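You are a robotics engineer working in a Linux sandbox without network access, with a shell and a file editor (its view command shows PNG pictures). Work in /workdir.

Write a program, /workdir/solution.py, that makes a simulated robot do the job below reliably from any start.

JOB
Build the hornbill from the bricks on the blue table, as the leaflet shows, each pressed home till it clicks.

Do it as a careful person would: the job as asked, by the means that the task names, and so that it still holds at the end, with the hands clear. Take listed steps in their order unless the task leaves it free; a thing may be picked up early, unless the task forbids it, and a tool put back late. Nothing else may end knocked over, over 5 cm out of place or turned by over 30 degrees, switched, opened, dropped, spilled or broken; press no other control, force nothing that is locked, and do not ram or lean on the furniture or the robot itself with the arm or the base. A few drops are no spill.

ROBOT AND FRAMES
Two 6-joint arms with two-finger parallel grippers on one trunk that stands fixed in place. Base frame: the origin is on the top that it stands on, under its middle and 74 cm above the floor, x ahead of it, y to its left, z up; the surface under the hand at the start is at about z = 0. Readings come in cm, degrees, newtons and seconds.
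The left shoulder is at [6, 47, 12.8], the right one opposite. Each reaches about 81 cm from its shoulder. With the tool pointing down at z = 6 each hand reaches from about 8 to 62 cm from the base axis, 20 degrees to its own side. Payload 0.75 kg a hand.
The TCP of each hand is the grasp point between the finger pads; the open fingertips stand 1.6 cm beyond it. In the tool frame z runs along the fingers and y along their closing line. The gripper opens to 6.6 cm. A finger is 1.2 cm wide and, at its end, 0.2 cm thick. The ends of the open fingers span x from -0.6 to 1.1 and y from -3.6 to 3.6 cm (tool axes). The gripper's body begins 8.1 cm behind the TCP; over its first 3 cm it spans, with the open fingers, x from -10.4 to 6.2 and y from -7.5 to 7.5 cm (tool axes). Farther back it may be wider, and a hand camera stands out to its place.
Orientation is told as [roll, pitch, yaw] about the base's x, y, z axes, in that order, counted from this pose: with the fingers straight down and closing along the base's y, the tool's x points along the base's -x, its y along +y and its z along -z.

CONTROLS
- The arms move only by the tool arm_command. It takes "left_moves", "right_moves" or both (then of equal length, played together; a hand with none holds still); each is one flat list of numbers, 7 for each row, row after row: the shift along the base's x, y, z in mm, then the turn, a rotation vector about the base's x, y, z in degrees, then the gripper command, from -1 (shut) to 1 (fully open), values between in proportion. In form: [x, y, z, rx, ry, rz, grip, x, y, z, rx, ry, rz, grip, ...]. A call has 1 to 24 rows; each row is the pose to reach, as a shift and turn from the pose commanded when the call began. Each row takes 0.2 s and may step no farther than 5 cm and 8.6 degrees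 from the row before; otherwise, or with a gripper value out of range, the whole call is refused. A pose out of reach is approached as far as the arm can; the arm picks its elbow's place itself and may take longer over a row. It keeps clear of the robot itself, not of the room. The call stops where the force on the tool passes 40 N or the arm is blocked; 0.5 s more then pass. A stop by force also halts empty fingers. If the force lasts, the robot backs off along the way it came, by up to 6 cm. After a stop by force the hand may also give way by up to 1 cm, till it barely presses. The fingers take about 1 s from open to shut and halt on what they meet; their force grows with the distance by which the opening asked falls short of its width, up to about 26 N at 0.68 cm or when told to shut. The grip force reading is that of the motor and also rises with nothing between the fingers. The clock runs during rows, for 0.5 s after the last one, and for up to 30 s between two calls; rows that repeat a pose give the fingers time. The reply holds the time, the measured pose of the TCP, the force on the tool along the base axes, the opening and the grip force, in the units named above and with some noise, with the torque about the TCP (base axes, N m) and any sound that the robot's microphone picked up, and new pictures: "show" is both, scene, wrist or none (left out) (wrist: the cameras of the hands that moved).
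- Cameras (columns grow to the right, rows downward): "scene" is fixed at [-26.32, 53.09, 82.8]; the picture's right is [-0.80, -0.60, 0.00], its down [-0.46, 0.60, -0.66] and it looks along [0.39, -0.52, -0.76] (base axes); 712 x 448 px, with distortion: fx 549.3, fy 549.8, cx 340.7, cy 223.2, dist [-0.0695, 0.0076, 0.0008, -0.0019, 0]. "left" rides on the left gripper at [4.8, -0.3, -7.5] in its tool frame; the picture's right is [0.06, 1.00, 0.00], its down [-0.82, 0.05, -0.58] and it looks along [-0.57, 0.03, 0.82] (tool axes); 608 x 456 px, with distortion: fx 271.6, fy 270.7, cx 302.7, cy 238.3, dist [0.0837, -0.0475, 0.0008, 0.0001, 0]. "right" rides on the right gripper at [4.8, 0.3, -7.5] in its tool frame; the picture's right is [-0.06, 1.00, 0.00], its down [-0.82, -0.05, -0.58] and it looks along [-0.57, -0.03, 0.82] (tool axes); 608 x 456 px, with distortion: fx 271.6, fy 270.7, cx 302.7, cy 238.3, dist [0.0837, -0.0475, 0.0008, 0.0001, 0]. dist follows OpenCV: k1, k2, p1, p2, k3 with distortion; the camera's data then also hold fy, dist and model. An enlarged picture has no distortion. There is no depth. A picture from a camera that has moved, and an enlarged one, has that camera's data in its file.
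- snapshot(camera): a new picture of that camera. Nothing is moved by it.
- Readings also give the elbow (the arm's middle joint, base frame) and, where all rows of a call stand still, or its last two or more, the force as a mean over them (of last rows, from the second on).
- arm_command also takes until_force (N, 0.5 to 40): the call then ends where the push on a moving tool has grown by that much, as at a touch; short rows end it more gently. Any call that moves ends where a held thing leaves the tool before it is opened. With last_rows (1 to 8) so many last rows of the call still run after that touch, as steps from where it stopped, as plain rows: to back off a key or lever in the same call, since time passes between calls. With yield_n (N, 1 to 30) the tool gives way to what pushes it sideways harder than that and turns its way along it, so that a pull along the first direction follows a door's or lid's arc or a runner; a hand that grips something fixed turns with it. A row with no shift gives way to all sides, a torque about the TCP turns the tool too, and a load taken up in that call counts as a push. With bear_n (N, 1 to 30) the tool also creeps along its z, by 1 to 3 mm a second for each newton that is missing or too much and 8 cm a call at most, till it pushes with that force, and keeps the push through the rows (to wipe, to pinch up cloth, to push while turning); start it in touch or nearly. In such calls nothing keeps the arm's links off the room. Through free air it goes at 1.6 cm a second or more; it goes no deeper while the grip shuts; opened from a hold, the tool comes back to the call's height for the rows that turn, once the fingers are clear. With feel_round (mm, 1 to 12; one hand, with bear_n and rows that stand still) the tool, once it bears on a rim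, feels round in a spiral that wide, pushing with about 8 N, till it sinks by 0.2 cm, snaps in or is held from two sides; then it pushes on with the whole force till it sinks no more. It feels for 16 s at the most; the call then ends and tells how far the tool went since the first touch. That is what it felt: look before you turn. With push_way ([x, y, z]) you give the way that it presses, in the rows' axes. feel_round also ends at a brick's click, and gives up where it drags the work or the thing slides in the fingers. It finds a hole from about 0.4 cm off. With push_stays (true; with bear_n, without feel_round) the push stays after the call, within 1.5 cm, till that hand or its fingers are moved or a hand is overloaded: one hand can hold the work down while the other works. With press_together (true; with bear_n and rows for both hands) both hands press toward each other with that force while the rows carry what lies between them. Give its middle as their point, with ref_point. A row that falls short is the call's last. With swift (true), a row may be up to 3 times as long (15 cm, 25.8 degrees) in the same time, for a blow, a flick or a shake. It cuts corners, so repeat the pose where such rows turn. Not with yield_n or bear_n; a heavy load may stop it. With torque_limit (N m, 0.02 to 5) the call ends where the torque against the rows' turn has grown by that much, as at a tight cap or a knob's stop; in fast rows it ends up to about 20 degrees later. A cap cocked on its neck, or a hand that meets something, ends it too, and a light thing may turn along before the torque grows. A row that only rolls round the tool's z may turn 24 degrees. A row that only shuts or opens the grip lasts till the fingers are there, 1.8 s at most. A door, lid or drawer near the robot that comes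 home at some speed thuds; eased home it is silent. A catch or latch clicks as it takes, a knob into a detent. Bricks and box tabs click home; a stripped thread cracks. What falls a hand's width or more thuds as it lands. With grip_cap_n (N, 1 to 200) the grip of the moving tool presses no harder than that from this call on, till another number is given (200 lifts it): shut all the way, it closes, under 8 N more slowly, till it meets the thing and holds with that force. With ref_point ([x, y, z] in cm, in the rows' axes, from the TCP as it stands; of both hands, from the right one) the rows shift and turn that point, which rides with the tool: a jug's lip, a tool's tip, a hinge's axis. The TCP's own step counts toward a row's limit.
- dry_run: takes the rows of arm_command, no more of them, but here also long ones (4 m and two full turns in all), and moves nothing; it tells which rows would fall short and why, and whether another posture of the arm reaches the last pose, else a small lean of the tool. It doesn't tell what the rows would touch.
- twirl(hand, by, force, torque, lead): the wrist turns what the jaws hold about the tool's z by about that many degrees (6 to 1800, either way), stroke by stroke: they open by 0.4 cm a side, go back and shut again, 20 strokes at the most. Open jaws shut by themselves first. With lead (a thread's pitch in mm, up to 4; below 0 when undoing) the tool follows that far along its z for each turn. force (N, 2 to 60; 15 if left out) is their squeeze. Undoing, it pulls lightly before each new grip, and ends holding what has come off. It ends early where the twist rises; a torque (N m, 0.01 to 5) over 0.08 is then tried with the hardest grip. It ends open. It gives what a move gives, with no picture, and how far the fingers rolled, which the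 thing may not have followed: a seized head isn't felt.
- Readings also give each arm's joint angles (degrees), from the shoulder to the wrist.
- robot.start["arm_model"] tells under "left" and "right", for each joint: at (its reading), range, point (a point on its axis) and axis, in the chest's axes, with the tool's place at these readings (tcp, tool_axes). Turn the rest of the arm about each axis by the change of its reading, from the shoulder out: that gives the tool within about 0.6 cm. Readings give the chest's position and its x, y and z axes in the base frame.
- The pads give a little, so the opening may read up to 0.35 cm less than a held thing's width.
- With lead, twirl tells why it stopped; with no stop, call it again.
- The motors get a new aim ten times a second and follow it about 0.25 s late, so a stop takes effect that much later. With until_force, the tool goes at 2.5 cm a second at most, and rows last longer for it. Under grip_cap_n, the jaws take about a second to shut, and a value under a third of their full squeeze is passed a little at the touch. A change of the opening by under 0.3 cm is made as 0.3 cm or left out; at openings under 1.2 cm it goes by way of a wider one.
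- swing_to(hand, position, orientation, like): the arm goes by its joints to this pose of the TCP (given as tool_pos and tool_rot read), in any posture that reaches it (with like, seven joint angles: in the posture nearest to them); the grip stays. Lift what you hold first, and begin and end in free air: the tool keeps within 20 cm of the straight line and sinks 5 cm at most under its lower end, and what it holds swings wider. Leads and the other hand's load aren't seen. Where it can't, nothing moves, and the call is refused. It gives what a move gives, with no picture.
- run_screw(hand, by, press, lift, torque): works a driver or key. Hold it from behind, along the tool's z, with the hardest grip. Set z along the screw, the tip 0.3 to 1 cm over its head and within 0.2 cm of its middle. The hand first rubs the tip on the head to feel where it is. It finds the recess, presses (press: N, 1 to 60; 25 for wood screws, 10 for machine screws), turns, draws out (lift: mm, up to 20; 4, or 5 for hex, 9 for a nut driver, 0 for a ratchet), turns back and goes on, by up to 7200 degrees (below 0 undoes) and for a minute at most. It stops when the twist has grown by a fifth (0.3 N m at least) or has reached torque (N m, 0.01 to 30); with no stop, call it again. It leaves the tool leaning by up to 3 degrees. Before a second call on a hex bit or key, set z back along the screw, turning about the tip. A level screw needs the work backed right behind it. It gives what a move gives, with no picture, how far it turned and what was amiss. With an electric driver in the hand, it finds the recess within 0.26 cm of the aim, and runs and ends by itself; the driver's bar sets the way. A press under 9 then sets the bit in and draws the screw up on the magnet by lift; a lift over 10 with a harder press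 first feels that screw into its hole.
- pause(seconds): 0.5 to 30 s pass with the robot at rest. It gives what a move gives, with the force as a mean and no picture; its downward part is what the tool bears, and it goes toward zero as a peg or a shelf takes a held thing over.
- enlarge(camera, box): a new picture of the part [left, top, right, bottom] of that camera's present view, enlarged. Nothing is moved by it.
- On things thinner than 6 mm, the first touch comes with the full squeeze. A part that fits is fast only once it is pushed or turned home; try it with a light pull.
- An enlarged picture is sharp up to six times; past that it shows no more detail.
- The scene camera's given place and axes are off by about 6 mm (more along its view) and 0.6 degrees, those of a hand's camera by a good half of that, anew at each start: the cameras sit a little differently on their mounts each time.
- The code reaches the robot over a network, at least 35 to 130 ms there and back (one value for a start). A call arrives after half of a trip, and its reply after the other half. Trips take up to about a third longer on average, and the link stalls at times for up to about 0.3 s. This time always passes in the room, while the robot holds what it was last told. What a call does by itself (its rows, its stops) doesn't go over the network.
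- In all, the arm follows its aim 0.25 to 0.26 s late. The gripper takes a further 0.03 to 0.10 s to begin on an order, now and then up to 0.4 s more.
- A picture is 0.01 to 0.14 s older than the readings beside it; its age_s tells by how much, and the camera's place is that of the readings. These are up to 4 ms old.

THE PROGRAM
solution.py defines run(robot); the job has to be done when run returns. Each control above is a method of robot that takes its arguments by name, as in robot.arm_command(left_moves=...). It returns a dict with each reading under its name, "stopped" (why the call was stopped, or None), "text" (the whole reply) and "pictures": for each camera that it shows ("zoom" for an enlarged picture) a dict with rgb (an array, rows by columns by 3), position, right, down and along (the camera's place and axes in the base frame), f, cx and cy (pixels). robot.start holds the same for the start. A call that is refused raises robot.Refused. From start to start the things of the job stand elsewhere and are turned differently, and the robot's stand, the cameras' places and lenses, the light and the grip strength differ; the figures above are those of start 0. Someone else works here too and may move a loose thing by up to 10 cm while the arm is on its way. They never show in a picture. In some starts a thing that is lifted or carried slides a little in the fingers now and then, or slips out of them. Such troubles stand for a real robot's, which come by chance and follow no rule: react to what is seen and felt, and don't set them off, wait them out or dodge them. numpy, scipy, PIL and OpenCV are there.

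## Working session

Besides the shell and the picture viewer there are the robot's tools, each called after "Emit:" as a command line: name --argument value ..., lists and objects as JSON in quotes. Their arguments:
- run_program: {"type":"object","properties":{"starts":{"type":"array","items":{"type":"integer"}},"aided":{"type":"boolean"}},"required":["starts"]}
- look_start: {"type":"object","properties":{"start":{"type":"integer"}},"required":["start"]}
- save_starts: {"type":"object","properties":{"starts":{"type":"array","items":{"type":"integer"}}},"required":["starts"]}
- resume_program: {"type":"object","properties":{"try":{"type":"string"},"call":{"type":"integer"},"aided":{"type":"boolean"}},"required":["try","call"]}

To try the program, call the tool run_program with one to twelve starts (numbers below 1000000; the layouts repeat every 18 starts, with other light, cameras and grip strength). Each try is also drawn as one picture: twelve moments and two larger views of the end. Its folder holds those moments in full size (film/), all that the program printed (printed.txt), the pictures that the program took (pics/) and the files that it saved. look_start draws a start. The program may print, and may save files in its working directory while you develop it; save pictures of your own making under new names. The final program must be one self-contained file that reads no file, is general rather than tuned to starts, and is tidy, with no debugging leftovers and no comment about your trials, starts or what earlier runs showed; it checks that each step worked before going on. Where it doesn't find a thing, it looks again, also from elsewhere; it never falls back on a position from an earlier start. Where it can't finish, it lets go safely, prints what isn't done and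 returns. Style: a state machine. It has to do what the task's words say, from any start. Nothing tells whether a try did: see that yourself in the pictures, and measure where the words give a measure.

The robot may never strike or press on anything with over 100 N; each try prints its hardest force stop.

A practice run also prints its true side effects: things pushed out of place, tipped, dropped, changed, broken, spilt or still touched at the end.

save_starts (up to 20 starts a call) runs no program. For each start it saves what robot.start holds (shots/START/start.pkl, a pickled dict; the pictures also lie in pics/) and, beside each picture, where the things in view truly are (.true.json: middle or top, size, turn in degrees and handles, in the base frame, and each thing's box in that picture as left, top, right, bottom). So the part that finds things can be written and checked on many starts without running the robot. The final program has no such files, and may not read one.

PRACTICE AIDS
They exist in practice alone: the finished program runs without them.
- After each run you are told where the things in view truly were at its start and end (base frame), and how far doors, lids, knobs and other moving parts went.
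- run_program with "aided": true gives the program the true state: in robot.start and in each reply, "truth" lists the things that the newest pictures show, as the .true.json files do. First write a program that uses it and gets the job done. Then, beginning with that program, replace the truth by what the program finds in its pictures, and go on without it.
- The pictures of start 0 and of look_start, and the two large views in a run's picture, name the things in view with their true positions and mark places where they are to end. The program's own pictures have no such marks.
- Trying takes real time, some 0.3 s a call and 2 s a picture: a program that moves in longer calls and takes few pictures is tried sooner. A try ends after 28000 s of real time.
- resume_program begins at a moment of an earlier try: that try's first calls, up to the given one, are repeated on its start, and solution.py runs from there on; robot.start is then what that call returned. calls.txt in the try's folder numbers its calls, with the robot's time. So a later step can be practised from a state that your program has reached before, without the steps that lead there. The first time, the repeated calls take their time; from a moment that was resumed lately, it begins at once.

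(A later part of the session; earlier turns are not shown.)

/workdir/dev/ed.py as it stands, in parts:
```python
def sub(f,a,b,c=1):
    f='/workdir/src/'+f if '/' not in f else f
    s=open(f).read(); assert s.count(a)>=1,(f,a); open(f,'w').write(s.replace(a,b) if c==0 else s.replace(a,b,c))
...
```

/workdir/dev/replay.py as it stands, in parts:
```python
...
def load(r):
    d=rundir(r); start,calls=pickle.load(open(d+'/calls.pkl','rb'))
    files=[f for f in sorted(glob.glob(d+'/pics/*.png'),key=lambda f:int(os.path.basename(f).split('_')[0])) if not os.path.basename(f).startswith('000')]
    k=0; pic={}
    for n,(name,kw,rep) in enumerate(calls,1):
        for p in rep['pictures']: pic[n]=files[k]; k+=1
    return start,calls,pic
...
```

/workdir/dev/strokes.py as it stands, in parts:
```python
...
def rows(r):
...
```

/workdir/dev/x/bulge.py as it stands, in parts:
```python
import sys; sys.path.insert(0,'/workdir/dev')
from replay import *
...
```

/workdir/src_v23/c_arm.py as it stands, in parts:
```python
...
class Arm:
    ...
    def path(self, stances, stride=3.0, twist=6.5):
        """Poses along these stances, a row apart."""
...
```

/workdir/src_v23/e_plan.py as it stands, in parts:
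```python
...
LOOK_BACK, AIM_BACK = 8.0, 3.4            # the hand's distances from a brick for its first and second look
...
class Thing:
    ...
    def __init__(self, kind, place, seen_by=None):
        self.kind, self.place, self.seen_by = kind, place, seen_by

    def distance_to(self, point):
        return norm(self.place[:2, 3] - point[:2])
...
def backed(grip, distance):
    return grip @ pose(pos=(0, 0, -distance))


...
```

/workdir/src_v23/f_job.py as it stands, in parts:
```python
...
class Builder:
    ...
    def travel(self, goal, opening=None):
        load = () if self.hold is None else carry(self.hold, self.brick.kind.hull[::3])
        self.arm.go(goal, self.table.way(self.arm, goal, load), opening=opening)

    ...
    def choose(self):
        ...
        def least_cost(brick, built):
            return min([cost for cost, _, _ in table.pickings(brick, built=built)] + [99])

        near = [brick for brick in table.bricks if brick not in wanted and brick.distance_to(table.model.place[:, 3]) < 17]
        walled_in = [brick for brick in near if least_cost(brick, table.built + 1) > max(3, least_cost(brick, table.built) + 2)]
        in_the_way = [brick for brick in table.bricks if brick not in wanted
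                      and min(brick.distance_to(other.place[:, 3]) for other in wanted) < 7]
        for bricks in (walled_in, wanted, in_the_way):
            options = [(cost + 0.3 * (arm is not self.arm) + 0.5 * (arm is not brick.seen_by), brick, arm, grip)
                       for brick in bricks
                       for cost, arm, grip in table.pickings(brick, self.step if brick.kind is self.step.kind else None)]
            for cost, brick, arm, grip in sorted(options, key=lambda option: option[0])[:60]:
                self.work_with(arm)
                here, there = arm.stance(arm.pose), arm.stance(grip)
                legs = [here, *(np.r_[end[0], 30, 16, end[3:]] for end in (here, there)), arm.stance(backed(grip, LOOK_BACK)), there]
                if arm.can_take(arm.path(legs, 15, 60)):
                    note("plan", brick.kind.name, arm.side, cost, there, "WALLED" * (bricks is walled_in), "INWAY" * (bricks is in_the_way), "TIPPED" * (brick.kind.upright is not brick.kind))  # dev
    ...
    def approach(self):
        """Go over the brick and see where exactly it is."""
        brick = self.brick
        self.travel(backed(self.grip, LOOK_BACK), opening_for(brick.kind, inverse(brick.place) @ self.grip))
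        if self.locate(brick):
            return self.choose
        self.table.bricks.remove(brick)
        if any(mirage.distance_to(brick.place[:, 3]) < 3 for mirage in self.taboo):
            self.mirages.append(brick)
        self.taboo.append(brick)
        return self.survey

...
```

```bash
cd /workdir && cat > /tmp/e3.py <<'E'
import sys; sys.path.insert(0,'/workdir/dev')
from ed import *
sub('e_plan.py','''        self.kind, self.place, self.seen_by = kind, place, seen_by
''','''        self.kind, self.place, self.seen_by = kind, place, seen_by
        self.visits = 0                    # how often a hand has come to measure it
''')
sub('f_job.py','''0.5 * (arm is not brick.seen_by), brick, arm, grip)''','''0.5 * 2 ** brick.visits * (arm is not brick.seen_by), brick, arm, grip)''')
sub('f_job.py','''        brick = self.brick
        self.travel(backed(self.grip, LOOK_BACK)''','''        brick = self.brick
        brick.visits += 1
        self.travel(backed(self.grip, LOOK_BACK)''')
E
python /tmp/e3.py && ./build.sh; for s in 5 13; do grep -n "" runs/023_start$s/calls.txt | sed -n '284,300p' | cut -c1-110; done; grep -h "  hold" runs/02[23]_start*/log.txt | python -c "
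import sys,re
for l in sys.stdin:
    v=[float(x) for x in re.search(r'\[(.*?)\]',l)[1].split()]
    if (v[0]**2+v[2]**2)**.5>0.25 or abs(v[4])>4: print(l.strip())
"
```

```text
1836 solution.py
284:284 381.2 s enlarge
285:285 383.1 s arm_command
286:286 383.3 s enlarge
287:287 384.8 s arm_command
288:288 386.2 s arm_command
289:289 386.4 s enlarge
290:290 386.8 s dry_run
291:291 389.8 s arm_command
292:292 389.9 s enlarge
293:293 391.9 s arm_command
294:294 393.8 s arm_command
295:295 395.4 s arm_command
296:296 395.5 s snapshot
297:297 395.7 s enlarge
298:298 395.9 s enlarge
299:299 396.2 s dry_run
300:300 396.4 s dry_run
284:284 385.3 s arm_command
285:285 389.5 s arm_command
286:286 389.6 s enlarge
287:287 389.9 s dry_run
288:288 390.0 s dry_run
289:289 391.1 s arm_command
290:290 391.1 s enlarge
291:291 393.0 s arm_command
292:292 393.1 s enlarge
293:293 394.8 s arm_command
294:294 396.2 s arm_command
295:295 396.2 s enlarge
296:296 396.4 s dry_run
297:297 399.3 s arm_command
298:298 401.1 s arm_command
299:299 401.9 s arm_command
300:300 402.0 s snapshot
336   hold 0.89 [0.01 0.00 -0.27 -0.39 0.00 0.02] [0.05 -0.00 0.18]
47   hold 0.83 [-0.03 -0.01 0.65 0.17 -1.57 0.24] [0.14 0.01 1.33]
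185   hold 0.92 [0.00 -0.00 0.31 -0.13 -0.75 0.06] [-0.18 0.01 0.80]
364   hold 0.82 [0.08 0.01 0.49 -0.44 4.92 -0.38] [-1.22 0.01 0.99]
397   hold 0.91 [-0.02 0.01 0.36 -0.08 -1.32 0.05] [-0.09 -0.00 0.99]
410   hold 0.76 [-0.01 0.00 0.41 0.08 -1.38 -1.04] [0.11 0.00 0.94]
76   hold 0.82 [0.03 0.00 0.39 -0.18 0.73 0.49] [-0.11 -0.01 1.06]
209   hold 0.77 [-0.03 0.00 0.25 -0.08 -1.33 -0.50] [-0.07 -0.00 0.87]
347   hold 0.73 [0.00 -0.00 0.44 -0.10 -0.27 0.19] [-0.02 0.00 0.93]
320   hold 0.83 [-0.02 0.00 0.37 -0.26 -1.09 0.04] [-0.09 0.01 1.07]
414   hold 0.72 [0.09 0.00 0.47 -0.30 4.68 -0.03] [-1.24 0.01 0.96]
475   hold 0.85 [-0.03 0.02 0.42 -0.19 -2.39 -0.41] [0.01 -0.01 1.06]
225   hold 0.83 [-0.05 0.00 0.45 0.22 -1.86 -0.16] [0.12 -0.01 1.07]
256   hold 0.88 [0.02 -0.00 0.27 0.04 0.19 0.05] [-0.14 -0.00 1.02]
```

Emit:
run_program --starts '[35,18,22,25,20,24,26,29,39,45,51,53]'

```text
start 35: the program ran to its end; ended at 630 s after 481 calls; force stops 0; side effects: none; picture: runs/024_start35/film.png
truly, at the start (base frame, cm): green base plate middle [30.5, -4.0, 0.5], turned -45.0 degrees; brown two-by-four brick middle [18.4, -33.0, 1.2], turned -101.0 degrees; white two-by-two sloped brick middle [7.6, 3.9, 1.2], turned -104.0 degrees; white two-by-three brick middle [29.9, -19.1, 1.2], turned 11.0 degrees; black two-by-two sloped brick middle [29.7, 16.3, 1.2], turned -173.0 degrees; black two-by-two brick middle [11.1, 30.9, 1.2], turned -47.0 degrees; black two-by-two sloped brick middle [3.7, 9.5, 1.2], turned -66.0 degrees; black two-by-two brick middle [24.5, -33.0, 1.2], turned -138.0 degrees; yellow two-by-three sloped brick middle [3.5, -20.9, 1.2], turned -65.0 degrees; red two-by-two sloped brick middle [19.4, 7.2,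 1.2], turned 97.0 degrees; leaflet middle [53.8, -6.5, 13.3], turned -95.0 degrees
truly, at the end (base frame, cm): green base plate middle [29.7, -5.4, 0.5], turned -44.0 degrees; brown two-by-four brick middle [29.7, -5.4, 1.8], turned -44.0 degrees; white two-by-two sloped brick middle [33.2, -8.7, 1.8], turned -44.0 degrees; white two-by-three brick middle [29.1, -4.8, 3.7], turned 136.0 degrees; black two-by-two sloped brick middle [32.0, -7.6, 3.7], turned -44.0 degrees; black two-by-two brick middle [29.7, -5.3, 7.6], turned -133.0 degrees; black two-by-two sloped brick middle [30.9, -6.5, 5.7], turned -44.0 degrees; black two-by-two brick middle [28.6, -4.3, 5.7], turned -44.0 degrees; yellow two-by-three sloped brick middle [26.8, -2.6, 7.6], turned 136.0 degrees; red two-by-two sloped brick middle [28.6, -4.2, 9.5], turned -44.0 degrees
The hornbill is built.
real 908 cpu 48 strokes 43 halts 0

start 18: the program ran to its end; ended at 598 s after 511 calls; force stops 0; side effects: none; picture: runs/024_start18/film.png
truly, at the start (base frame, cm): green base plate middle [28.7, -2.1, 0.5], turned -145.0 degrees; brown two-by-four brick middle [38.6, -30.2, 1.2], turned -21.0 degrees; white two-by-two sloped brick middle [1.9, -10.5, 1.2], turned -38.0 degrees; white two-by-three brick middle [12.4, -9.3, 1.2], turned -148.0 degrees; black two-by-two sloped brick middle [9.3, 9.8, 1.2], turned -13.0 degrees; black two-by-two brick middle [2.1, 28.0, 1.2], turned 93.0 degrees; black two-by-two sloped brick middle [20.7, 30.6, 1.2], turned 0.0 degrees; black two-by-two brick middle [22.6, -25.5, 1.2], turned 52.0 degrees; yellow two-by-three sloped brick middle [28.3, 13.9, 1.2], turned -34.0 degrees; red two-by-two sloped brick middle [17.3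, 1.5, 1.2], turned -65.0 degrees; leaflet middle [55.6, -4.7, 13.3], turned -90.0 degrees
truly, at the end (base frame, cm): green base plate middle [28.1, -0.6, 0.5], turned -146.0 degrees; brown two-by-four brick middle [28.1, -0.6, 1.8], turned -146.0 degrees; white two-by-two sloped brick middle [24.1, -3.3, 1.8], turned -146.0 degrees; white two-by-three brick middle [28.7, -0.1, 3.7], turned -146.0 degrees; black two-by-two sloped brick middle [26.7, -1.5, 5.7], turned -146.0 degrees; black two-by-two brick middle [28.1, -0.6, 7.6], turned -56.0 degrees; black two-by-two sloped brick middle [25.4, -2.4, 3.7], turned -146.0 degrees; black two-by-two brick middle [29.4, 0.3, 5.7], turned 35.0 degrees; yellow two-by-three sloped brick middle [31.4, 1.7, 7.6], turned 34.0 degrees; red two-by-two sloped brick middle [29.4, 0.3, 9.5], turned -146.0 degrees
The hornbill is built.
real 942 cpu 79 strokes 44 halts 0

start 22: the program ran to its end; ended at 566 s after 461 calls; force stops 0; side effects: none; picture: runs/024_start22/film.png
truly, at the start (base frame, cm): green base plate middle [22.9, -11.5, 0.5], turned -110.0 degrees; brown two-by-four brick middle [33.6, -15.6, 1.2], turned 72.0 degrees; white two-by-two sloped brick middle [29.8, 1.0, 1.2], turned -139.0 degrees; white two-by-three brick middle [27.7, -40.0, 1.2], turned 31.0 degrees; black two-by-two sloped brick middle [19.0, 11.2, 1.2], turned 5.0 degrees; black two-by-two brick middle [22.1, 2.0, 1.2], turned 145.0 degrees; black two-by-two sloped brick middle [30.4, 12.0, 1.2], turned -51.0 degrees; black two-by-two brick middle [21.6, -33.0, 1.2], turned -25.0 degrees; yellow two-by-three sloped brick middle [5.1, -11.1, 1.2], turned 15.0 degrees; red two-by-two sloped brick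 middle [8.0, 26.3, 1.2], turned 12.0 degrees; leaflet middle [50.2, -4.7, 13.3], turned -90.0 degrees
truly, at the end (base frame, cm): green base plate middle [22.8, -12.6, 0.5], turned -110.0 degrees; brown two-by-four brick middle [22.8, -12.6, 1.8], turned 70.0 degrees; white two-by-two sloped brick middle [21.2, -17.1, 1.8], turned -110.0 degrees; white two-by-three brick middle [23.1, -11.9, 3.7], turned 71.0 degrees; black two-by-two sloped brick middle [21.7, -15.6, 3.7], turned -110.0 degrees; black two-by-two brick middle [23.3, -11.1, 5.7], turned 161.0 degrees; black two-by-two sloped brick middle [22.3, -14.1, 5.7], turned -109.0 degrees; black two-by-two brick middle [22.8, -12.6, 7.6], turned -19.0 degrees; yellow two-by-three sloped brick middle [24.1, -8.8, 7.6], turned 71.0 degrees; red two-by-two sloped brick middle [23.3, -11.1, 9.5], turned -109.0 degrees
The hornbill is built.
real 840 cpu 49 strokes 47 halts 0

start 25: the program ran to its end; ended at 597 s after 468 calls; force stops 0; side effects: none; picture: runs/024_start25/film.png
truly, at the start (base frame, cm): green base plate middle [17.3, -11.1, 0.5], turned -125.0 degrees; brown two-by-four brick middle [34.5, -17.2, 1.2], turned -148.0 degrees; white two-by-two sloped brick middle [39.4, 5.8, 1.2], turned 105.0 degrees; white two-by-three brick middle [29.3, -5.6, 1.2], turned 16.0 degrees; black two-by-two sloped brick middle [35.4, 29.0, 1.2], turned -127.0 degrees; black two-by-two brick middle [35.7, 11.3, 1.2], turned 169.0 degrees; black two-by-two sloped brick middle [17.9, 2.7, 1.2], turned 85.0 degrees; black two-by-two brick middle [34.7, -26.0, 1.2], turned 156.0 degrees; yellow two-by-three sloped brick middle [3.1, -19.7, 1.2], turned 138.0 degrees; red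 two-by-two sloped brick middle [32.8, 16.8, 1.2], turned 159.0 degrees; leaflet middle [61.9, 5.3, 13.3], turned -88.0 degrees
truly, at the end (base frame, cm): green base plate middle [17.7, -12.2, 0.5], turned -124.0 degrees; brown two-by-four brick middle [17.7, -12.2, 1.8], turned -124.0 degrees; white two-by-two sloped brick middle [15.1, -16.2, 1.8], turned -124.0 degrees; white two-by-three brick middle [18.2, -11.5, 3.7], turned 56.0 degrees; black two-by-two sloped brick middle [16.9, -13.5, 5.7], turned -124.0 degrees; black two-by-two brick middle [17.7, -12.2, 7.6], turned -34.0 degrees; black two-by-two sloped brick middle [16.0, -14.8, 3.7], turned -124.0 degrees; black two-by-two brick middle [18.6, -10.9, 5.7], turned 146.0 degrees; yellow two-by-three sloped brick middle [20.0, -8.9, 7.6], turned 56.0 degrees; red two-by-two sloped brick middle [18.6, -10.8, 9.5], turned -124.0 degrees
The hornbill is built.
real 895 cpu 48 strokes 53 halts 0

start 20: the program ran to its end; ended at 545 s after 399 calls; force stops 0; side effects: none; picture: runs/024_start20/film.png
truly, at the start (base frame, cm): green base plate middle [16.0, 3.5, 0.5], turned -17.0 degrees; brown two-by-four brick middle [36.9, -30.4, 1.2], turned 65.0 degrees; white two-by-two sloped brick middle [28.5, 4.2, 1.2], turned 105.0 degrees; white two-by-three brick middle [4.4, -11.1, 1.2], turned 144.0 degrees; black two-by-two sloped brick middle [27.3, 18.8, 1.2], turned 77.0 degrees; black two-by-two brick middle [33.1, 13.9, 1.2], turned -66.0 degrees; black two-by-two sloped brick middle [27.4, -4.6, 1.2], turned 38.0 degrees; black two-by-two brick middle [34.5, -10.5, 1.2], turned -108.0 degrees; yellow two-by-three sloped brick middle [18.7, -21.2, 1.2], turned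 89.0 degrees; red two-by-two sloped brick middle [9.3, 19.7, 1.2], turned 140.0 degrees; leaflet middle [53.6, -14.6, 13.3], turned -91.0 degrees
truly, at the end (base frame, cm): green base plate middle [15.3, 3.7, 0.5], turned -16.0 degrees; brown two-by-four brick middle [15.3, 3.7, 1.8], turned -16.0 degrees; white two-by-two sloped brick middle [19.9, 2.4, 1.8], turned -16.0 degrees; white two-by-three brick middle [14.5, 3.9, 3.7], turned -16.0 degrees; black two-by-two sloped brick middle [16.8, 3.3, 5.7], turned -16.0 degrees; black two-by-two brick middle [15.3, 3.7, 7.6], turned -106.0 degrees; black two-by-two sloped brick middle [18.4, 2.8, 3.7], turned -16.0 degrees; black two-by-two brick middle [13.8, 4.1, 5.7], turned -16.0 degrees; yellow two-by-three sloped brick middle [11.4, 4.8, 7.6], turned 164.0 degrees; red two-by-two sloped brick middle [13.8, 4.2, 9.5], turned -16.0 degrees
The hornbill is built.
real 826 cpu 63 strokes 51 halts 0

start 24: the program ran to its end; ended at 582 s after 445 calls; force stops 3, the hardest at 42 N; side effects: none; picture: runs/024_start24/film.png
truly, at the start (base frame, cm): green base plate middle [29.8, -4.7, 0.5], turned -10.0 degrees; brown two-by-four brick middle [22.2, -36.5, 1.2], turned 127.0 degrees; white two-by-two sloped brick middle [34.4, -16.2, 1.2], turned 95.0 degrees; white two-by-three brick middle [26.3, -21.0, 1.2], turned -166.0 degrees; black two-by-two sloped brick middle [27.8, 26.4, 1.2], turned 126.0 degrees; black two-by-two brick middle [24.4, 7.9, 1.2], turned -43.0 degrees; black two-by-two sloped brick middle [15.6, -6.8, 1.2], turned 20.0 degrees; black two-by-two brick middle [17.9, 2.3, 1.2], turned 107.0 degrees; yellow two-by-three sloped brick middle [13.7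, -26.9, 1.2], turned -11.0 degrees; red two-by-two sloped brick middle [8.6, -10.8, 1.2], turned -117.0 degrees; leaflet middle [53.6, -11.5, 13.3], turned -99.0 degrees
truly, at the end (base frame, cm): green base plate middle [28.8, -6.1, 0.5], turned -7.0 degrees; brown two-by-four brick middle [28.8, -6.1, 1.8], turned 173.0 degrees; white two-by-two sloped brick middle [33.5, -6.7, 1.8], turned -7.0 degrees; white two-by-three brick middle [28.0, -6.1, 3.7], turned 173.0 degrees; black two-by-two sloped brick middle [30.4, -6.3, 5.7], turned -7.0 degrees; black two-by-two brick middle [28.8, -6.1, 7.6], turned 173.0 degrees; black two-by-two sloped brick middle [32.0, -6.5, 3.7], turned -7.0 degrees; black two-by-two brick middle [27.2, -6.0, 5.7], turned -97.0 degrees; yellow two-by-three sloped brick middle [24.8, -5.7, 7.6], turned 173.0 degrees; red two-by-two sloped brick middle [27.2, -6.0, 9.5], turned -7.0 degrees
The hornbill is built.
real 869 cpu 48 strokes 45 halts 0

start 26: the program ran to its end; ended at 577 s after 465 calls; force stops 0; side effects: none; picture: runs/024_start26/film.png
truly, at the start (base frame, cm): green base plate middle [26.1, 9.5, 0.5], turned -88.0 degrees; brown two-by-four brick middle [24.6, -31.7, 1.2], turned -32.0 degrees; white two-by-two sloped brick middle [21.9, 26.1, 1.2], turned -47.0 degrees; white two-by-three brick middle [12.4, -0.4, 1.2], turned -135.0 degrees; black two-by-two sloped brick middle [21.0, -9.9, 1.2], turned 126.0 degrees; black two-by-two brick middle [33.2, 19.6, 1.2], turned 144.0 degrees; black two-by-two sloped brick middle [35.2, 31.8, 1.2], turned -102.0 degrees; black two-by-two brick middle [36.7, -32.9, 1.2], turned 104.0 degrees; yellow two-by-three sloped brick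 middle [26.4, -23.0, 1.2], turned -98.0 degrees; red two-by-two sloped brick middle [14.2, 14.3, 1.2], turned 3.0 degrees; leaflet middle [58.9, 2.0, 13.3], turned -78.0 degrees
truly, at the end (base frame, cm): green base plate middle [25.1, 12.2, 0.5], turned -91.0 degrees; brown two-by-four brick middle [25.1, 12.2, 1.8], turned -91.0 degrees; white two-by-two sloped brick middle [25.1, 7.4, 1.8], turned -91.0 degrees; white two-by-three brick middle [25.1, 13.0, 3.7], turned -91.0 degrees; black two-by-two sloped brick middle [25.1, 10.6, 5.7], turned -91.0 degrees; black two-by-two brick middle [25.2, 13.8, 5.7], turned 179.0 degrees; black two-by-two sloped brick middle [25.1, 9.0, 3.7], turned -91.0 degrees; black two-by-two brick middle [25.1, 12.2, 7.6], turned -1.0 degrees; yellow two-by-three sloped brick middle [25.2, 16.2, 7.6], turned 89.0 degrees; red two-by-two sloped brick middle [25.2, 13.8, 9.5], turned -91.0 degrees
The hornbill is built.
real 857 cpu 52 strokes 53 halts 0

start 29: the program ran to its end; ended at 579 s after 444 calls; force stops 0; side effects: none; picture: runs/024_start29/film.png
truly, at the start (base frame, cm): green base plate middle [27.4, 9.2, 0.5], turned 6.0 degrees; brown two-by-four brick middle [18.4, -21.5, 1.2], turned -105.0 degrees; white two-by-two sloped brick middle [30.6, 22.3, 1.2], turned 41.0 degrees; white two-by-three brick middle [45.7, -25.6, 1.2], turned -27.0 degrees; black two-by-two sloped brick middle [30.3, 45.2, 1.2], turned -80.0 degrees; black two-by-two brick middle [5.6, 12.9, 1.2], turned -15.0 degrees; black two-by-two sloped brick middle [30.4, -0.8, 1.2], turned -6.0 degrees; black two-by-two brick middle [18.5, -13.5, 1.2], turned -151.0 degrees; yellow two-by-three sloped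 brick middle [33.8, -19.4, 1.2], turned -56.0 degrees; red two-by-two sloped brick middle [17.2, 31.3, 1.2], turned -44.0 degrees; leaflet middle [53.9, 0.4, 13.3], turned -86.0 degrees
truly, at the end (base frame, cm): green base plate middle [26.7, 10.4, 0.5], turned 4.0 degrees; brown two-by-four brick middle [26.7, 10.4, 1.8], turned -176.0 degrees; white two-by-two sloped brick middle [21.9, 10.1, 1.8], turned -176.0 degrees; white two-by-three brick middle [27.5, 10.5, 3.7], turned -176.0 degrees; black two-by-two sloped brick middle [23.5, 10.2, 3.7], turned -176.0 degrees; black two-by-two sloped brick middle [25.1, 10.3, 5.7], turned -176.0 degrees; black two-by-two brick middle [26.7, 10.5, 7.6], turned 4.0 degrees; yellow two-by-three sloped brick middle [30.7, 10.7, 7.6], turned 4.0 degrees; red two-by-two sloped brick middle [28.3, 10.6, 9.5], turned -176.0 degrees
The hornbill is built.
real 821 cpu 43 strokes 46 halts 0

start 39: the program ran to its end; ended at 638 s after 505 calls; force stops 3, the hardest at 44 N; side effects: none; picture: runs/024_start39/film.png
truly, at the start (base frame, cm): green base plate middle [19.3, 4.5, 0.5], turned 37.0 degrees; brown two-by-four brick middle [14.0, -22.7, 1.2], turned -155.0 degrees; white two-by-two sloped brick middle [8.4, -6.8, 1.2], turned -141.0 degrees; white two-by-three brick middle [24.7, -7.7, 1.2], turned 99.0 degrees; black two-by-two sloped brick middle [4.9, 34.1, 1.2], turned 54.0 degrees; black two-by-two brick middle [7.1, 9.4, 1.2], turned 59.0 degrees; black two-by-two sloped brick middle [34.1, 16.4, 1.2], turned -147.0 degrees; black two-by-two brick middle [3.5, -27.0, 1.2], turned 142.0 degrees; yellow two-by-three sloped brick middle [18.6, -32.3, 1.2], turned 48.0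 degrees; red two-by-two sloped brick middle [-1.8, 11.7, 1.2], turned 72.0 degrees; leaflet middle [45.8, -10.6, 13.3], turned -86.0 degrees
truly, at the end (base frame, cm): green base plate middle [20.7, 6.9, 0.5], turned 39.0 degrees; brown two-by-four brick middle [20.7, 6.9, 1.8], turned 39.0 degrees; white two-by-two sloped brick middle [16.9, 3.9, 1.8], turned -141.0 degrees; white two-by-three brick middle [21.3, 7.4, 3.7], turned 39.0 degrees; black two-by-two sloped brick middle [19.4, 5.9, 5.7], turned -141.0 degrees; black two-by-two brick middle [21.9, 7.9, 5.7], turned 39.0 degrees; black two-by-two sloped brick middle [18.2, 4.9, 3.7], turned -141.0 degrees; black two-by-two brick middle [20.7, 6.9, 7.6], turned -51.0 degrees; yellow two-by-three sloped brick middle [23.8, 9.4, 7.6], turned 39.0 degrees; red two-by-two sloped brick middle [21.9, 7.9, 9.5], turned -141.0 degrees
The hornbill is built.
real 949 cpu 60 strokes 46 halts 0

start 45: the program ran to its end; ended at 584 s after 449 calls; force stops 0; side effects: none; picture: runs/024_start45/film.png
truly, at the start (base frame, cm): green base plate middle [39.3, -6.1, 0.5], turned 123.0 degrees; brown two-by-four brick middle [23.3, -19.8, 1.2], turned 108.0 degrees; white two-by-two sloped brick middle [17.4, -0.4, 1.2], turned -141.0 degrees; white two-by-three brick middle [40.1, -23.0, 1.2], turned 174.0 degrees; black two-by-two sloped brick middle [19.1, 8.4, 1.2], turned -75.0 degrees; black two-by-two brick middle [26.2, 12.7, 1.2], turned 8.0 degrees; black two-by-two sloped brick middle [27.2, -3.1, 1.2], turned -95.0 degrees; black two-by-two brick middle [18.3, -29.1, 1.2], turned -126.0 degrees; yellow two-by-three sloped brick middle [28.8, 2.4, 1.2], turned 178.0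 degrees; red two-by-two sloped brick middle [32.6, 25.1, 1.2], turned 73.0 degrees; leaflet middle [62.2, 6.5, 13.3], turned -92.0 degrees
truly, at the end (base frame, cm): green base plate middle [38.2, -6.9, 0.5], turned 124.0 degrees; brown two-by-four brick middle [38.2, -6.9, 1.8], turned 124.0 degrees; white two-by-two sloped brick middle [40.9, -10.8, 1.8], turned -55.0 degrees; white two-by-three brick middle [37.8, -6.2, 3.7], turned 125.0 degrees; black two-by-two brick middle [38.2, -6.9, 7.6], turned -55.0 degrees; black two-by-two sloped brick middle [40.0, -9.5, 3.7], turned -55.0 degrees; black two-by-two brick middle [37.3, -5.6, 5.7], turned -55.0 degrees; yellow two-by-three sloped brick middle [35.9, -3.6, 7.6], turned 125.0 degrees; red two-by-two sloped brick middle [37.3, -5.6, 9.5], turned -55.0 degrees
The hornbill is built.
real 846 cpu 53 strokes 46 halts 0

start 51: the program ran to its end; ended at 652 s after 463 calls; force stops 0; side effects: none; picture: runs/024_start51/film.png
truly, at the start (base frame, cm): green base plate middle [31.3, 0.2, 0.5], turned -100.0 degrees; brown two-by-four brick middle [35.6, -42.8, 1.2], turned -118.0 degrees; white two-by-two sloped brick middle [21.1, 4.2, 1.2], turned -114.0 degrees; white two-by-three brick middle [26.9, -39.9, 1.2], turned 175.0 degrees; black two-by-two sloped brick middle [23.6, 22.2, 1.2], turned -107.0 degrees; black two-by-two brick middle [14.7, 9.7, 1.2], turned -98.0 degrees; black two-by-two sloped brick middle [25.8, 13.5, 1.2], turned -167.0 degrees; black two-by-two brick middle [21.8, -16.5, 1.2], turned -32.0 degrees; yellow two-by-three sloped brick middle [16.3, -10.1, 1.2], turned 156.0 degrees; red two-by-two sloped brick middle [41.7, 10.3, 1.2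], turned -140.0 degrees; leaflet middle [53.1, -19.8, 13.3], turned -97.0 degrees
truly, at the end (base frame, cm): green base plate middle [29.9, 4.9, 0.5], turned -103.0 degrees; brown two-by-four brick middle [29.9, 4.9, 1.8], turned -103.0 degrees; white two-by-two sloped brick middle [28.8, 0.2, 1.8], turned -103.0 degrees; white two-by-three brick middle [30.1, 5.7, 3.7], turned -103.0 degrees; black two-by-two sloped brick middle [29.2, 1.8, 3.7], turned -103.0 degrees; black two-by-two brick middle [30.3, 6.4, 5.7], turned 167.0 degrees; black two-by-two sloped brick middle [29.5, 3.3, 5.7], turned -103.0 degrees; black two-by-two brick middle [29.9, 4.9, 7.6], turned 77.0 degrees; yellow two-by-three sloped brick middle [30.8, 8.8, 7.6], turned 77.0 degrees; red two-by-two sloped brick middle [30.3, 6.4, 9.5], turned -103.0 degrees
The hornbill is built.
real 938 cpu 47 strokes 60 halts 0

start 53: the program ran to its end; ended at 776 s after 621 calls; force stops 0; side effects: none; picture: runs/024_start53/film.png
truly, at the start (base frame, cm): green base plate middle [30.5, -4.0, 0.5], turned -45.0 degrees; brown two-by-four brick middle [18.4, -33.0, 1.2], turned -101.0 degrees; white two-by-two sloped brick middle [7.6, 3.9, 1.2], turned -104.0 degrees; white two-by-three brick middle [29.9, -19.1, 1.2], turned 11.0 degrees; black two-by-two sloped brick middle [29.7, 16.3, 1.2], turned -173.0 degrees; black two-by-two brick middle [11.1, 30.9, 1.2], turned -47.0 degrees; black two-by-two sloped brick middle [3.7, 9.5, 1.2], turned -66.0 degrees; black two-by-two brick middle [24.5, -33.0, 1.2], turned -138.0 degrees; yellow two-by-three sloped brick middle [3.5, -20.9, 1.2], turned -65.0 degrees; red two-by-two sloped brick middle [19.4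, 7.2, 1.2], turned 97.0 degrees; leaflet middle [53.8, -6.5, 13.3], turned -95.0 degrees
truly, at the end (base frame, cm): green base plate middle [29.0, -6.0, 0.5], turned -42.0 degrees; brown two-by-four brick middle [29.0, -6.0, 1.8], turned -42.0 degrees; white two-by-two sloped brick middle [32.6, -9.3, 1.8], turned -42.0 degrees; white two-by-three brick middle [28.4, -5.5, 3.7], turned -42.0 degrees; black two-by-two sloped brick middle [31.4, -8.2, 3.7], turned -42.0 degrees; black two-by-two brick middle [29.0, -6.0, 7.6], turned 138.0 degrees; yellow two-by-three sloped brick middle [26.1, -3.3, 7.6], turned 138.0 degrees; red two-by-two sloped brick middle [27.9, -4.9, 9.5], turned -42.0 degrees
The hornbill is built.
real 1125 cpu 77 strokes 52 halts 0
```

```bash
cd /workdir && for s in 24 39; do echo == $s; L=$(grep -n "state tamp" runs/024_start$s/log.txt | head -1 | cut -d: -f1); sed -n "$((L-34)),$((L+42))p" runs/024_start$s/log.txt | grep -v "  sight\|  hold"| cut -c1-150; done; grep -c "state tamp" runs/024_start*/log.txt | tr '\n' ' '
```

```text
== 24
 315 learn black 2x2 brick [0.04 -0.05 0.02] lean [-1.84 -0.58 0.00] -0.17
 315   off [-0.16 0.27 0.32]
 317 learn black 2x2 brick [-0.03 0.03 -0.04] lean [-1.97 -0.53 0.00] -0.16
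 317   off [-0.01 -0.02 -0.03]
 318   gap 3.06
 320 state deliver right 6
 320 state fit_on right 6
 324   MISS [1.82 3.19 42.13] [-2.19 -0.38 -0.36] F [3.60 6.40 -0.40] lag [1.93 2.50 2.57]
 324 learn green base plate [-0.03 0.19 0.00] lean [-1.33 -1.29 0.00] -0.15
 326   MISS [-2.43 -0.49 9.47] [-0.04 0.51 0.12] F [1.10 1.10 2.10] lag [-2.06 -0.04 0.63]
 328   MISS [-0.39 0.13 3.76] [-0.10 -0.07 0.12] F [1.40 2.30 9.40] lag [-0.51 0.18 1.74]
 328 state press right 6
 329   push 10 [-1.20 -0.10 9.60] 0.37 
 330   push 15 [-1.30 -0.70 11.60] -0.01 
 331    >> ['heard: click']
 331   push 20 [0.00 -0.80 15.90] -0.02 click
 332    >> ['heard: pop']
 333   MISS [0.57 -0.14 -0.17] [-1.04 -0.91 -0.04] F [-2.20 -2.10 2.10] lag [-0.87 -2.17 -0.43]
 333 state release right 6
 334    >> ['heard: pop']
 335 state inspect right 6
 336   HOME 0.80 [0.18 -0.05 -0.19] [-0.62 -0.37 0.15] False
 336 state tamp right 6
 341   push 12 [0.30 3.00 9.00] 0.00 
 342    >> ['heard: click']
 342   push 20 [1.00 0.40 17.00] -0.02 
 343   push 27 [0.10 -0.50 21.60] -0.02 
 344   push 33 [-1.30 -2.20 26.00] -0.02 
 345   push 38 [-1.80 -2.30 33.00] -0.02 
 346    >> ['stopped in row 7 (right hand): the force on the tool passed its limit at 42 N (the readings are from after the stop); the commanded pose 
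 349 state inspect right 6
 350   HOME 0.81 [0.24 -0.01 -0.52] [-0.01 -0.51 0.13] False
 350 state tamp right 6
 355   push 12 [-1.10 -1.50 11.90] -0.01 
 356   push 20 [0.00 0.10 18.20] -0.01 
 357   push 27 [-0.80 -2.90 24.50] -0.02 
 358   push 33 [-0.60 -3.60 28.80] -0.02 
 359   push 38 [-0.40 -2.10 36.40] -0.02 
 360    >> ['stopped in row 5 (right hand): the force on the tool passed its limit at 41 N (the readings are from after the stop); the commanded pose 
 363 state inspect right 6
 364   HOME 0.78 [0.22 -0.14 -0.59] [-0.37 -0.45 0.02] False
 364 state tamp right 6
 369   push 12 [1.10 1.00 8.80] 0.00 
 370   push 20 [1.60 2.60 18.00] 0.00 
 371   push 27 [-0.10 0.00 22.20] 0.00 
 372   push 33 [0.30 0.20 28.70] 0.00 
 373   push 38 [1.10 2.20 36.00] -0.01 
 374    >> ['stopped in row 7 (right hand): the force on the tool passed its limit at 42 N (the readings are from after the stop); the commanded pose 
 377 state inspect right 6
 378   HOME 0.78 [0.22 0.06 -0.59] [0.19 -0.23 0.11] False
 378 state choose right 7
 379 plan yellow 2x3 slope right 0.50 [71.58 21.83 0.75 -81.73 0.00 0.00]   
 379 state approach right 7
 382 seen right yellow 2x3 slope [0.00 0.00 0.00] 0.74 [13.64 -27.37 -0.11] -11.54 0.30
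 382 learn yellow 2x3 slope [-0.33 -0.88 -1.40] lean [-1.62 -1.39 0.00] -0.04
 382 state choose right 7
 383 plan yellow 2x3 slope right 0.00 [71.70 20.92 0.75 -83.24 0.00 0.00]   
 383 state grasp right 7
 386 learn yellow 2x3 slope [0.02 0.01 -0.23] lean [-1.21 -1.32 0.00] -0.06
 386   off [-0.02 -0.08 -3.49]
== 39
 271   MISS [0.98 -0.51 3.89] [0.04 -1.63 -0.06] F [0.00 -0.70 2.60] lag [0.34 0.33 2.34]
 273   MISS [0.48 1.38 3.90] [-0.07 1.52 0.18] F [-0.30 -1.10 6.50] lag [0.91 1.39 1.74]
 275   MISS [1.16 0.97 3.78] [0.59 -1.68 0.06] F [-0.60 -0.60 1.50] lag [0.39 -0.53 1.85]
 277   MISS [0.59 1.15 3.81] [-0.38 1.43 -0.03] F [0.20 -2.30 7.70] lag [0.65 0.56 1.70]
 279   MISS [1.04 -0.20 4.08] [-0.13 -1.44 0.01] F [-1.90 -0.70 1.00] lag [0.34 1.48 2.05]
 281   MISS [0.60 0.08 3.61] [-0.13 1.63 -0.05] F [0.50 -2.00 1.90] lag [1.07 1.96 1.73]
 281 state press left 5
 282   push 10 [0.90 -3.40 6.90] 0.20 
 283   push 15 [0.00 -2.40 11.10] 0.13 
 284   push 20 [0.50 -3.30 14.30] -0.03 
 285   push 25 [0.70 -5.50 18.30] -0.03 
 286   push 29 [-0.60 -0.90 23.30] -0.04 
 287   push 32 [0.00 1.70 23.80] -0.05 
 288   push 35 [0.00 -1.80 25.50] -0.10 
 289    >> ['heard: click']
 289   push 38 [0.70 -3.80 35.10] -0.11 click
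 290    >> ['heard: pop']
 291   MISS [0.15 0.07 -0.10] [-0.16 0.46 0.16] F [-0.20 -1.30 1.20] lag [-0.58 3.20 -0.90]
 291 state release left 5
 293 state inspect left 5
 294   HOME 0.87 [0.06 0.09 -0.50] [-0.14 0.51 0.04] False
 294 state tamp left 5
 299    >> ['heard: click']
 299   push 12 [0.30 0.80 8.30] 0.02 click
 302 state inspect left 5
 303   HOME 0.89 [0.14 0.01 -0.77] [-0.13 0.55 0.09] True
 303 state choose left 6
 307 plan black 2x2 brick right 2.64 [99.82 20.22 0.75 -47.89 0.00 0.00]   
 307 state view_model right 6
 313 seen right green base plate [0.00 0.00 0.00] 0.72 [20.21 7.39 0.14] 39.69 0.43
 313 learn green base plate [-0.26 1.22 0.03] lean [1.54 2.21 0.00] -0.05
 313 state choose right 6
 314 plan black 2x2 brick right 4.50 [99.82 20.22 0.75 -47.89 0.00 0.00]   
 314 state approach right 6
 318 seen right black 2x2 brick [0.00 0.00 0.00] 0.83 [2.74 -25.80 -0.05] 52.06 0.28
 318 learn black 2x2 brick [0.17 1.30 0.13] lean [1.79 2.10 0.00] -0.00
 318 state choose right 6
 319 plan black 2x2 brick right 4.00 [98.78 21.47 0.75 -46.71 -0.00 -0.00]   
 319 state grasp right 6
 322 learn black 2x2 brick [0.01 -0.00 0.42] lean [1.29 2.19 0.00] 0.01
 322   off [-0.17 -0.06 -3.34]
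 324 learn black 2x2 brick [0.02 -0.01 0.14] lean [1.11 2.49 0.00] 0.03
 324   off [-0.01 -0.10 0.15]
 325   gap 3.08
 327 state deliver right 6
 327 state fit_on right 6
 331   MISS [1.01 -2.00 29.11] [1.41 -2.48 0.20] F [-2.80 -12.10 -2.30] lag [-2.09 0.61 -11.43]
 331 learn green base plate [-0.05 0.02 0.00] lean [1.41 2.43 0.00] 0.09
 333   MISS [-0.92 -3.66 4.40] [-0.57 0.35 -1.37] F [1.00 3.80 1.10] lag [-1.40 3.51 -3.71]
 335   MISS [0.21 0.00 3.29] [0.31 0.37 -0.11] F [1.00 -0.50 3.60] lag [-0.42 -0.09 0.99]
 335 state press right 6
 336   push 10 [1.20 4.90 10.50] 0.16 
 337   push 15 [0.90 6.70 15.30] -0.05 
 338   push 20 [-0.60 -2.80 16.10] -0.06 
runs/024_start18/log.txt:1 runs/024_start20/log.txt:1 runs/024_start22/log.txt:1 runs/024_start24/log.txt:3 runs/024_start25/log.txt:0 runs/024_start26/log.txt:0 runs/024_start29/log.txt:0 runs/024_start35/log.txt:0 runs/024_start39/log.txt:4 runs/024_start45/log.txt:0 runs/024_start51/log.txt:0 runs/024_start53/log.txt:0 
```

```bash
cd /workdir && awk '$1>=335 && $1<=392' runs/024_start39/log.txt | grep -v "  sight\|  hold"| cut -c1-130 | head -60; echo; awk '$1>=380' runs/024_start24/log.txt | grep "heard\|state in\|HOME"; cat > dev/x/sounds.py <<'E'
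import sys,glob,re,collections
for f in sorted(glob.glob('/workdir/runs/0%s_start*/log.txt'%sys.argv[1])):
    steps=collections.defaultdict(str); cur=0; st=''
    for l in open(f):
        m=re.match(r'\s*\d+ state (\w+) \w+ (\d+)',l)
        if m: st=m[1]; cur=int(m[2])
        m=re.search(r"heard: ([^']*)",l)
        if m:
            for w in re.findall('click|pop|thud|crack',m[1]): steps[cur]+=w[0].upper()+('' if st=='press' else '('+st[:3]+')')
    print(f.split('/')[-2],' | '.join(steps[k] for k in range(10)))
E
python dev/x/sounds.py '2[234]'
```

```text
 335   MISS [0.21 0.00 3.29] [0.31 0.37 -0.11] F [1.00 -0.50 3.60] lag [-0.42 -0.09 0.99]
 335 state press right 6
 336   push 10 [1.20 4.90 10.50] 0.16 
 337   push 15 [0.90 6.70 15.30] -0.05 
 338   push 20 [-0.60 -2.80 16.10] -0.06 
 339    >> ['heard: click']
 339   push 25 [1.50 4.30 24.30] -0.07 click
 341   MISS [0.25 -0.04 -0.43] [0.09 -0.15 0.07] F [1.10 6.20 6.90] lag [-0.10 -0.41 -0.71]
 341 state release right 6
 343 state inspect right 6
 344   HOME 0.82 [0.24 -0.14 -0.62] [-0.12 -0.24 0.04] True
 344 state choose right 7
 345 plan yellow 2x3 slope right 4.50 [48.61 19.61 0.75 -0.73 0.00 0.00]   
 345 state approach right 7
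 349 seen right yellow 2x3 slope [0.00 0.00 0.00] 0.78 [18.56 -31.53 0.06] 48.77 0.37
 349 learn yellow 2x3 slope [-1.09 -0.09 0.88] lean [1.12 2.20 0.00] 0.03
 349 state choose right 7
 350 plan yellow 2x3 slope right 4.00 [50.87 18.84 0.75 -2.10 0.00 0.00]   
 350 state grasp right 7
 353 learn yellow 2x3 slope [-0.02 0.03 0.11] lean [1.06 2.47 0.00] -0.01
 353   off [0.06 0.16 -3.35]
 355 learn yellow 2x3 slope [-0.06 0.05 0.09] lean [0.80 2.55 0.00] -0.01
 355   off [0.07 -0.20 0.04]
 356   gap 3.06
 358 state deliver right 7
 358 state put_down right 7
 358 spot cost 0.74
 363   down 0.20 [1.20 1.30 8.90]
 364   down 0.67 [-0.40 -1.50 16.30]
 367 state choose right 7
 371 plan yellow 2x3 slope left 1.45 [-79.59 53.67 0.75 139.30 0.00 0.00]   
 371 state view_model left 7
 375 seen left green base plate [0.00 0.00 0.00] 0.78 [20.55 6.53 -0.02] 38.70 0.97
 375 learn green base plate [0.35 -1.04 -0.56] lean [1.53 1.09 0.00] -0.21
 375 state choose left 7
 376 plan yellow 2x3 slope left 1.16 [-79.59 53.67 0.75 139.30 0.00 0.00]   
 376 state approach left 7
 379 seen left yellow 2x3 slope [0.00 0.00 0.00] 0.73 [16.47 -6.00 0.06] 58.48 0.34
 379 learn yellow 2x3 slope [0.21 -1.25 -1.23] lean [1.49 0.75 0.00] -0.27
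 379 state choose left 7
 380 plan yellow 2x3 slope left 1.58 [-79.63 54.92 0.75 138.11 -0.00 -0.00]   
 380 state grasp left 7
 383 learn yellow 2x3 slope [0.03 -0.07 0.06] lean [1.38 0.53 0.00] -0.29
 383   off [0.10 -0.21 -3.40]
 385 learn yellow 2x3 slope [0.02 0.02 0.15] lean [1.34 0.19 0.00] -0.31
 385   off [0.03 0.23 0.05]
 386   gap 3.08
 388 state deliver left 7
 388 state fit_on left 7
 391   MISS [8.08 -4.57 48.07] [1.11 1.63 -0.87] F [-0.30 0.30 1.80] lag [2.74 -3.11 6.96]
 391 learn green base plate [-0.09 0.21 -0.00] lean [1.37 1.31 0.00] -0.16

 402    >> ['heard: click']
 406 state inspect right 7
 407   HOME 0.81 [0.10 0.18 -0.04] [0.41 0.18 0.22] True
 437    >> ['heard: click']
 441 state inspect right 8
 442   HOME 0.78 [0.47 0.03 -0.26] [-0.16 -0.87 0.24] True
022_start1 C | C | C | C | C |  |  |  |  | 
022_start10 C |  |  |  |  |  |  |  |  | 
022_start11 C | C | C | C | C(tam) | C | C | C | C | 
022_start2 C | C | C | C | C | C | C | C | C | 
022_start3 C | C | C | C | C(tam) |  |  |  |  | 
022_start5 C | C | C | C | C | C |  |  |  | 
022_start6 C | C | C | C | C | C | C | C(fit) | C | 
022_start8 C | C | C | C | C | C | C | C | C | 
023_start1 C | C | C | C | C | C | C | C | CPC(tam) | 
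023_start10 C | C | C | C | C | C | C | C | C | 
023_start12 C | C | C | C | C | C | C | C | C | 
023_start13 C | C | C | C | C | T(fit)CPC(tam) | C | C | C | 
023_start14 C | C | C | CPC(tam) | C | C | C | C | C | 
023_start15 C | C | C | C | C | C | C | C | C | 
023_start16 C | C | C | C | C | C | C | C | C | 
023_start17 C |  |  |  |  |  |  |  |  | 
023_start3 C | C | C | C | C | C | C | C | C | 
023_start5 C | C | C | C | C | C | C | C | C | 
023_start9 C | C | C | C | C | C | C | C | C | 
024_start18 C | C | C | C | C | C | CP(rel)C(tam) | C | C | 
024_start20 C | C | C | C | CPC(tam) | C | C | C | CC(rel) | 
024_start22 C | C | C | CP(rel)C(tam) | C | C | C | C | C | 
024_start24 C | C | C | C | C | C | CPP(rel)C(tam) | C | C | 
024_start25 C | C | C | C | C | C | C | C | C | 
024_start26 C | C | C | C | C | C | C | C | C | 
024_start29 C | C | C | C | C | C | C | C | C | 
024_start35 C | C | C | C | C | C | C | C | C | 
024_start39 C | C | C | C | C | CPC(tam) | C | C | PC | 
024_start45 C | C | C | C | C | C | C | C | C | 
024_start51 C | C | C | C | C | C | C | C | C | 
024_start53 C | C | C | C | C | C | C | C | C | 
```

```bash
cd /workdir && cat > dev/x/heard.py <<'E'
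import sys; sys.path.insert(0,'/workdir/dev')
from replay import *
st,calls,pic=load(sys.argv[1])
for n in range(int(sys.argv[2]),int(sys.argv[3])+1):
    name,kw,rep=calls[n-1]
    if name=='arm_command':
        side=list(kw)[0].split('_')[0]; rows=np.array(kw[side+'_moves']).reshape(-1,7)
        print(n,round(rep['time'],1),len(rows),'last',rows[-1],'pos',rep[side+'_tool_pos'],'F',rep[side+'_wrist_force'],'M',rep[side+'_moment'],'gap',rep[side+'_finger_gap'],rep.get('heard'))
    else: print(n,name,rep.get('heard'),[k for k in rep if k not in('text','pictures')][:3])
E
python dev/x/heard.py 24/24 328 345; grep -h "heard" runs/0*/log.txt | sed "s/.*heard/heard/" | cut -c1-40| sort | uniq -c; awk '$1>=470' runs/024_start39/log.txt | grep -v "  sight\|  hold"| cut -c1-130 | head -42;  awk '$1>=385' runs/024_start20/log.txt | grep -v "  sight\|  hold"| cut -c1-130
```

```text
328 enlarge None ['stopped', '2.04 times; it has an f, cx and cy of its own']
329 415.5 6 last [ 2.09 -4.63 -6.12 -1.21  0.35  0.61 -1.  ] pos [29.55, -5.85, 9.27] F [-1.2, -0.1, 9.6] M [0.1, -0.09, -0.03] gap 3.06 None
330 416.7 3 last [-1.02 -1.75 -6.2  -0.76  0.45 -0.   -1.  ] pos [29.51, -5.91, 8.89] F [-1.3, -0.7, 11.6] M [0.37, 0.04, 0.03] gap 3.06 None
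331 417.9 3 last [-1.02 -1.75 -6.21 -0.76  0.45  0.   -1.  ] pos [29.52, -5.91, 8.88] F [0.0, -0.8, 15.9] M [0.33, -0.06, 0.02] gap 3.06 click
332 420.2 8 last [ 2.86  4.91 17.37  2.14 -1.25  0.   -1.  ] pos [29.47, -6.03, 8.86] F [-2.2, -2.1, 2.1] M [0.27, -0.05, -0.05] gap 3.06 pop
333 enlarge None ['stopped', '2.04 times; it has an f, cx and cy of its own']
334 421.9 2 last [-0.   -0.    0.   -0.   -0.   -0.    0.52] pos [29.5, -5.98, 8.84] F [1.6, 2.7, 2.1] M [-0.04, -0.01, -0.05] gap 4.96 pop
335 423.3 4 last [ 1.91  2.35 47.75  1.43 -1.02 -0.69  0.52] pos [29.58, -5.95, 12.08] F [0.3, 0.3, -3.2] M [0.05, -0.04, 0.06] gap 4.96 None
336 enlarge None ['stopped', '2.04 times; it has an f, cx and cy of its own']
337 424.7 1 last [-2.61 -5.75  3.94  0.4   1.01  0.81  0.52] pos [29.44, -6.08, 12.98] F [3.8, 6.7, 0.5] M [0.04, -0.05, -0.07] gap 4.96 None
338 426.3 2 last [ 0.  0.  0.  0.  0.  0. -1.] pos [29.32, -6.3, 13.02] F [-0.5, 1.2, -1.9] M [-0.02, -0.05, -0.07] gap 0.0 None
339 427.7 4 last [ -0.7    6.91 -27.04  -0.56  -1.06  -1.34  -1.  ] pos [29.74, -5.78, 11.41] F [0.3, -0.3, 1.9] M [-0.02, 0.06, 0.06] gap 0.0 None
340 430.8 12 last [ -5.7   -1.82 -15.16  -0.38   1.82   0.62  -1.  ] pos [29.21, -6.0, 10.12] F [1.4, 0.4, 7.8] M [-0.08, 0.01, 0.0] gap 0.0 None
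341 432.8 7 last [ 0.19 -4.62 -4.12 -1.26  0.78  0.06 -1.  ] pos [29.13, -6.15, 10.12] F [0.3, 3.0, 9.0] M [-0.03, -0.08, -0.03] gap 0.0 None
342 434.4 5 last [-1.51 -2.59 -9.87 -1.22  0.71  0.   -1.  ] pos [29.12, -6.17, 10.1] F [1.0, 0.4, 17.0] M [-0.05, -0.03, 0.03] gap 0.0 click
343 435.9 4 last [-1.32 -2.26 -8.64 -1.07  0.62  0.   -1.  ] pos [29.12, -6.17, 10.1] F [0.1, -0.5, 21.6] M [0.14, -0.14, 0.01] gap 0.0 None
344 437.3 4 last [-1.13 -1.94 -7.41 -0.91  0.53  0.   -1.  ] pos [29.12, -6.17, 10.1] F [-1.3, -2.2, 26.0] M [0.12, -0.13, 0.01] gap 0.0 None
345 438.5 3 last [-0.94 -1.62 -6.18 -0.76  0.44  0.   -1.  ] pos [29.12, -6.17, 10.1] F [-1.8, -2.3, 33.0] M [0.1, -0.08, 0.06] gap 0.0 None
    261 heard: click']
     14 heard: pop']
      1 heard: pop, click']
      1 heard: thud', 'stopped in row 12 (right 
      1 heard: thud', 'stopped in row 16 (left h
      1 heard: thud', 'stopped in row 21 (left h
      1 heard: thud', 'stopped in row 6 (left ha
 470    >> ['stopped in row 5 (left hand): the force on the tool passed its limit at 41 N (the readings are from after the stop); 
 473 state inspect left 8
 474   HOME 0.92 [0.32 -0.09 -0.52] [-0.32 -0.73 -0.04] False
 474 state tamp left 8
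 479   push 12 [1.20 -2.40 7.80] 0.00 
 480   push 20 [1.90 -2.60 16.80] -0.00 
 481   push 27 [0.90 0.90 20.60] -0.01 
 482   push 33 [0.70 0.10 27.60] -0.01 
 483   push 38 [0.80 -0.90 33.80] -0.02 
 484    >> ['stopped in row 6 (left hand): the force on the tool passed its limit at 44 N (the readings are from after the stop); 
 487 state inspect left 8
 488   HOME 0.91 [0.50 -0.09 -0.73] [-0.12 -0.74 -0.02] False
 488 state tamp left 8
 493   push 12 [2.10 -4.30 8.70] 0.00 
 494   push 20 [2.70 -2.60 16.80] -0.01 
 495   push 27 [0.30 -0.50 21.60] -0.02 
 496   push 33 [2.20 -4.90 29.00] -0.02 
 497   push 38 [1.90 -1.00 34.10] -0.03 
 498    >> ['stopped in row 6 (left hand): the force on the tool passed its limit at 42 N (the readings are from after the stop); 
 501 state inspect left 8
 502   HOME 0.91 [0.46 -0.08 -0.54] [-0.14 -0.76 -0.12] False
 502 state choose left 9
 385   MISS [1.58 1.37 30.95] [2.85 2.98 1.18] F [-1.20 5.80 -2.30] lag [1.75 0.74 -8.16]
 385 learn green base plate [-0.06 0.18 -0.00] lean [0.19 -2.13 0.00] 0.00
 387   MISS [-0.16 -2.48 9.47] [-0.59 -0.45 -0.47] F [0.10 -0.90 2.40] lag [-0.87 -2.11 0.04]
 389   MISS [0.40 -0.02 3.09] [-0.25 0.31 -0.11] F [1.70 -2.00 4.60] lag [0.16 0.24 0.97]
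 389 state press left 8
 390   push 10 [-0.30 -0.60 7.30] 0.25 
 391    >> ['heard: click']
 391   push 15 [-1.60 0.10 9.70] -0.00 click
 393   MISS [0.52 0.03 -0.06] [0.26 0.05 0.03] F [-1.30 3.40 2.60] lag [-0.40 2.49 0.41]
 393 state release left 8
 394    >> ['heard: click']
 395 state inspect left 8
 396   HOME 0.80 [0.51 -0.02 -0.44] [-0.44 -0.45 0.09] True
 396 state choose left 9
```

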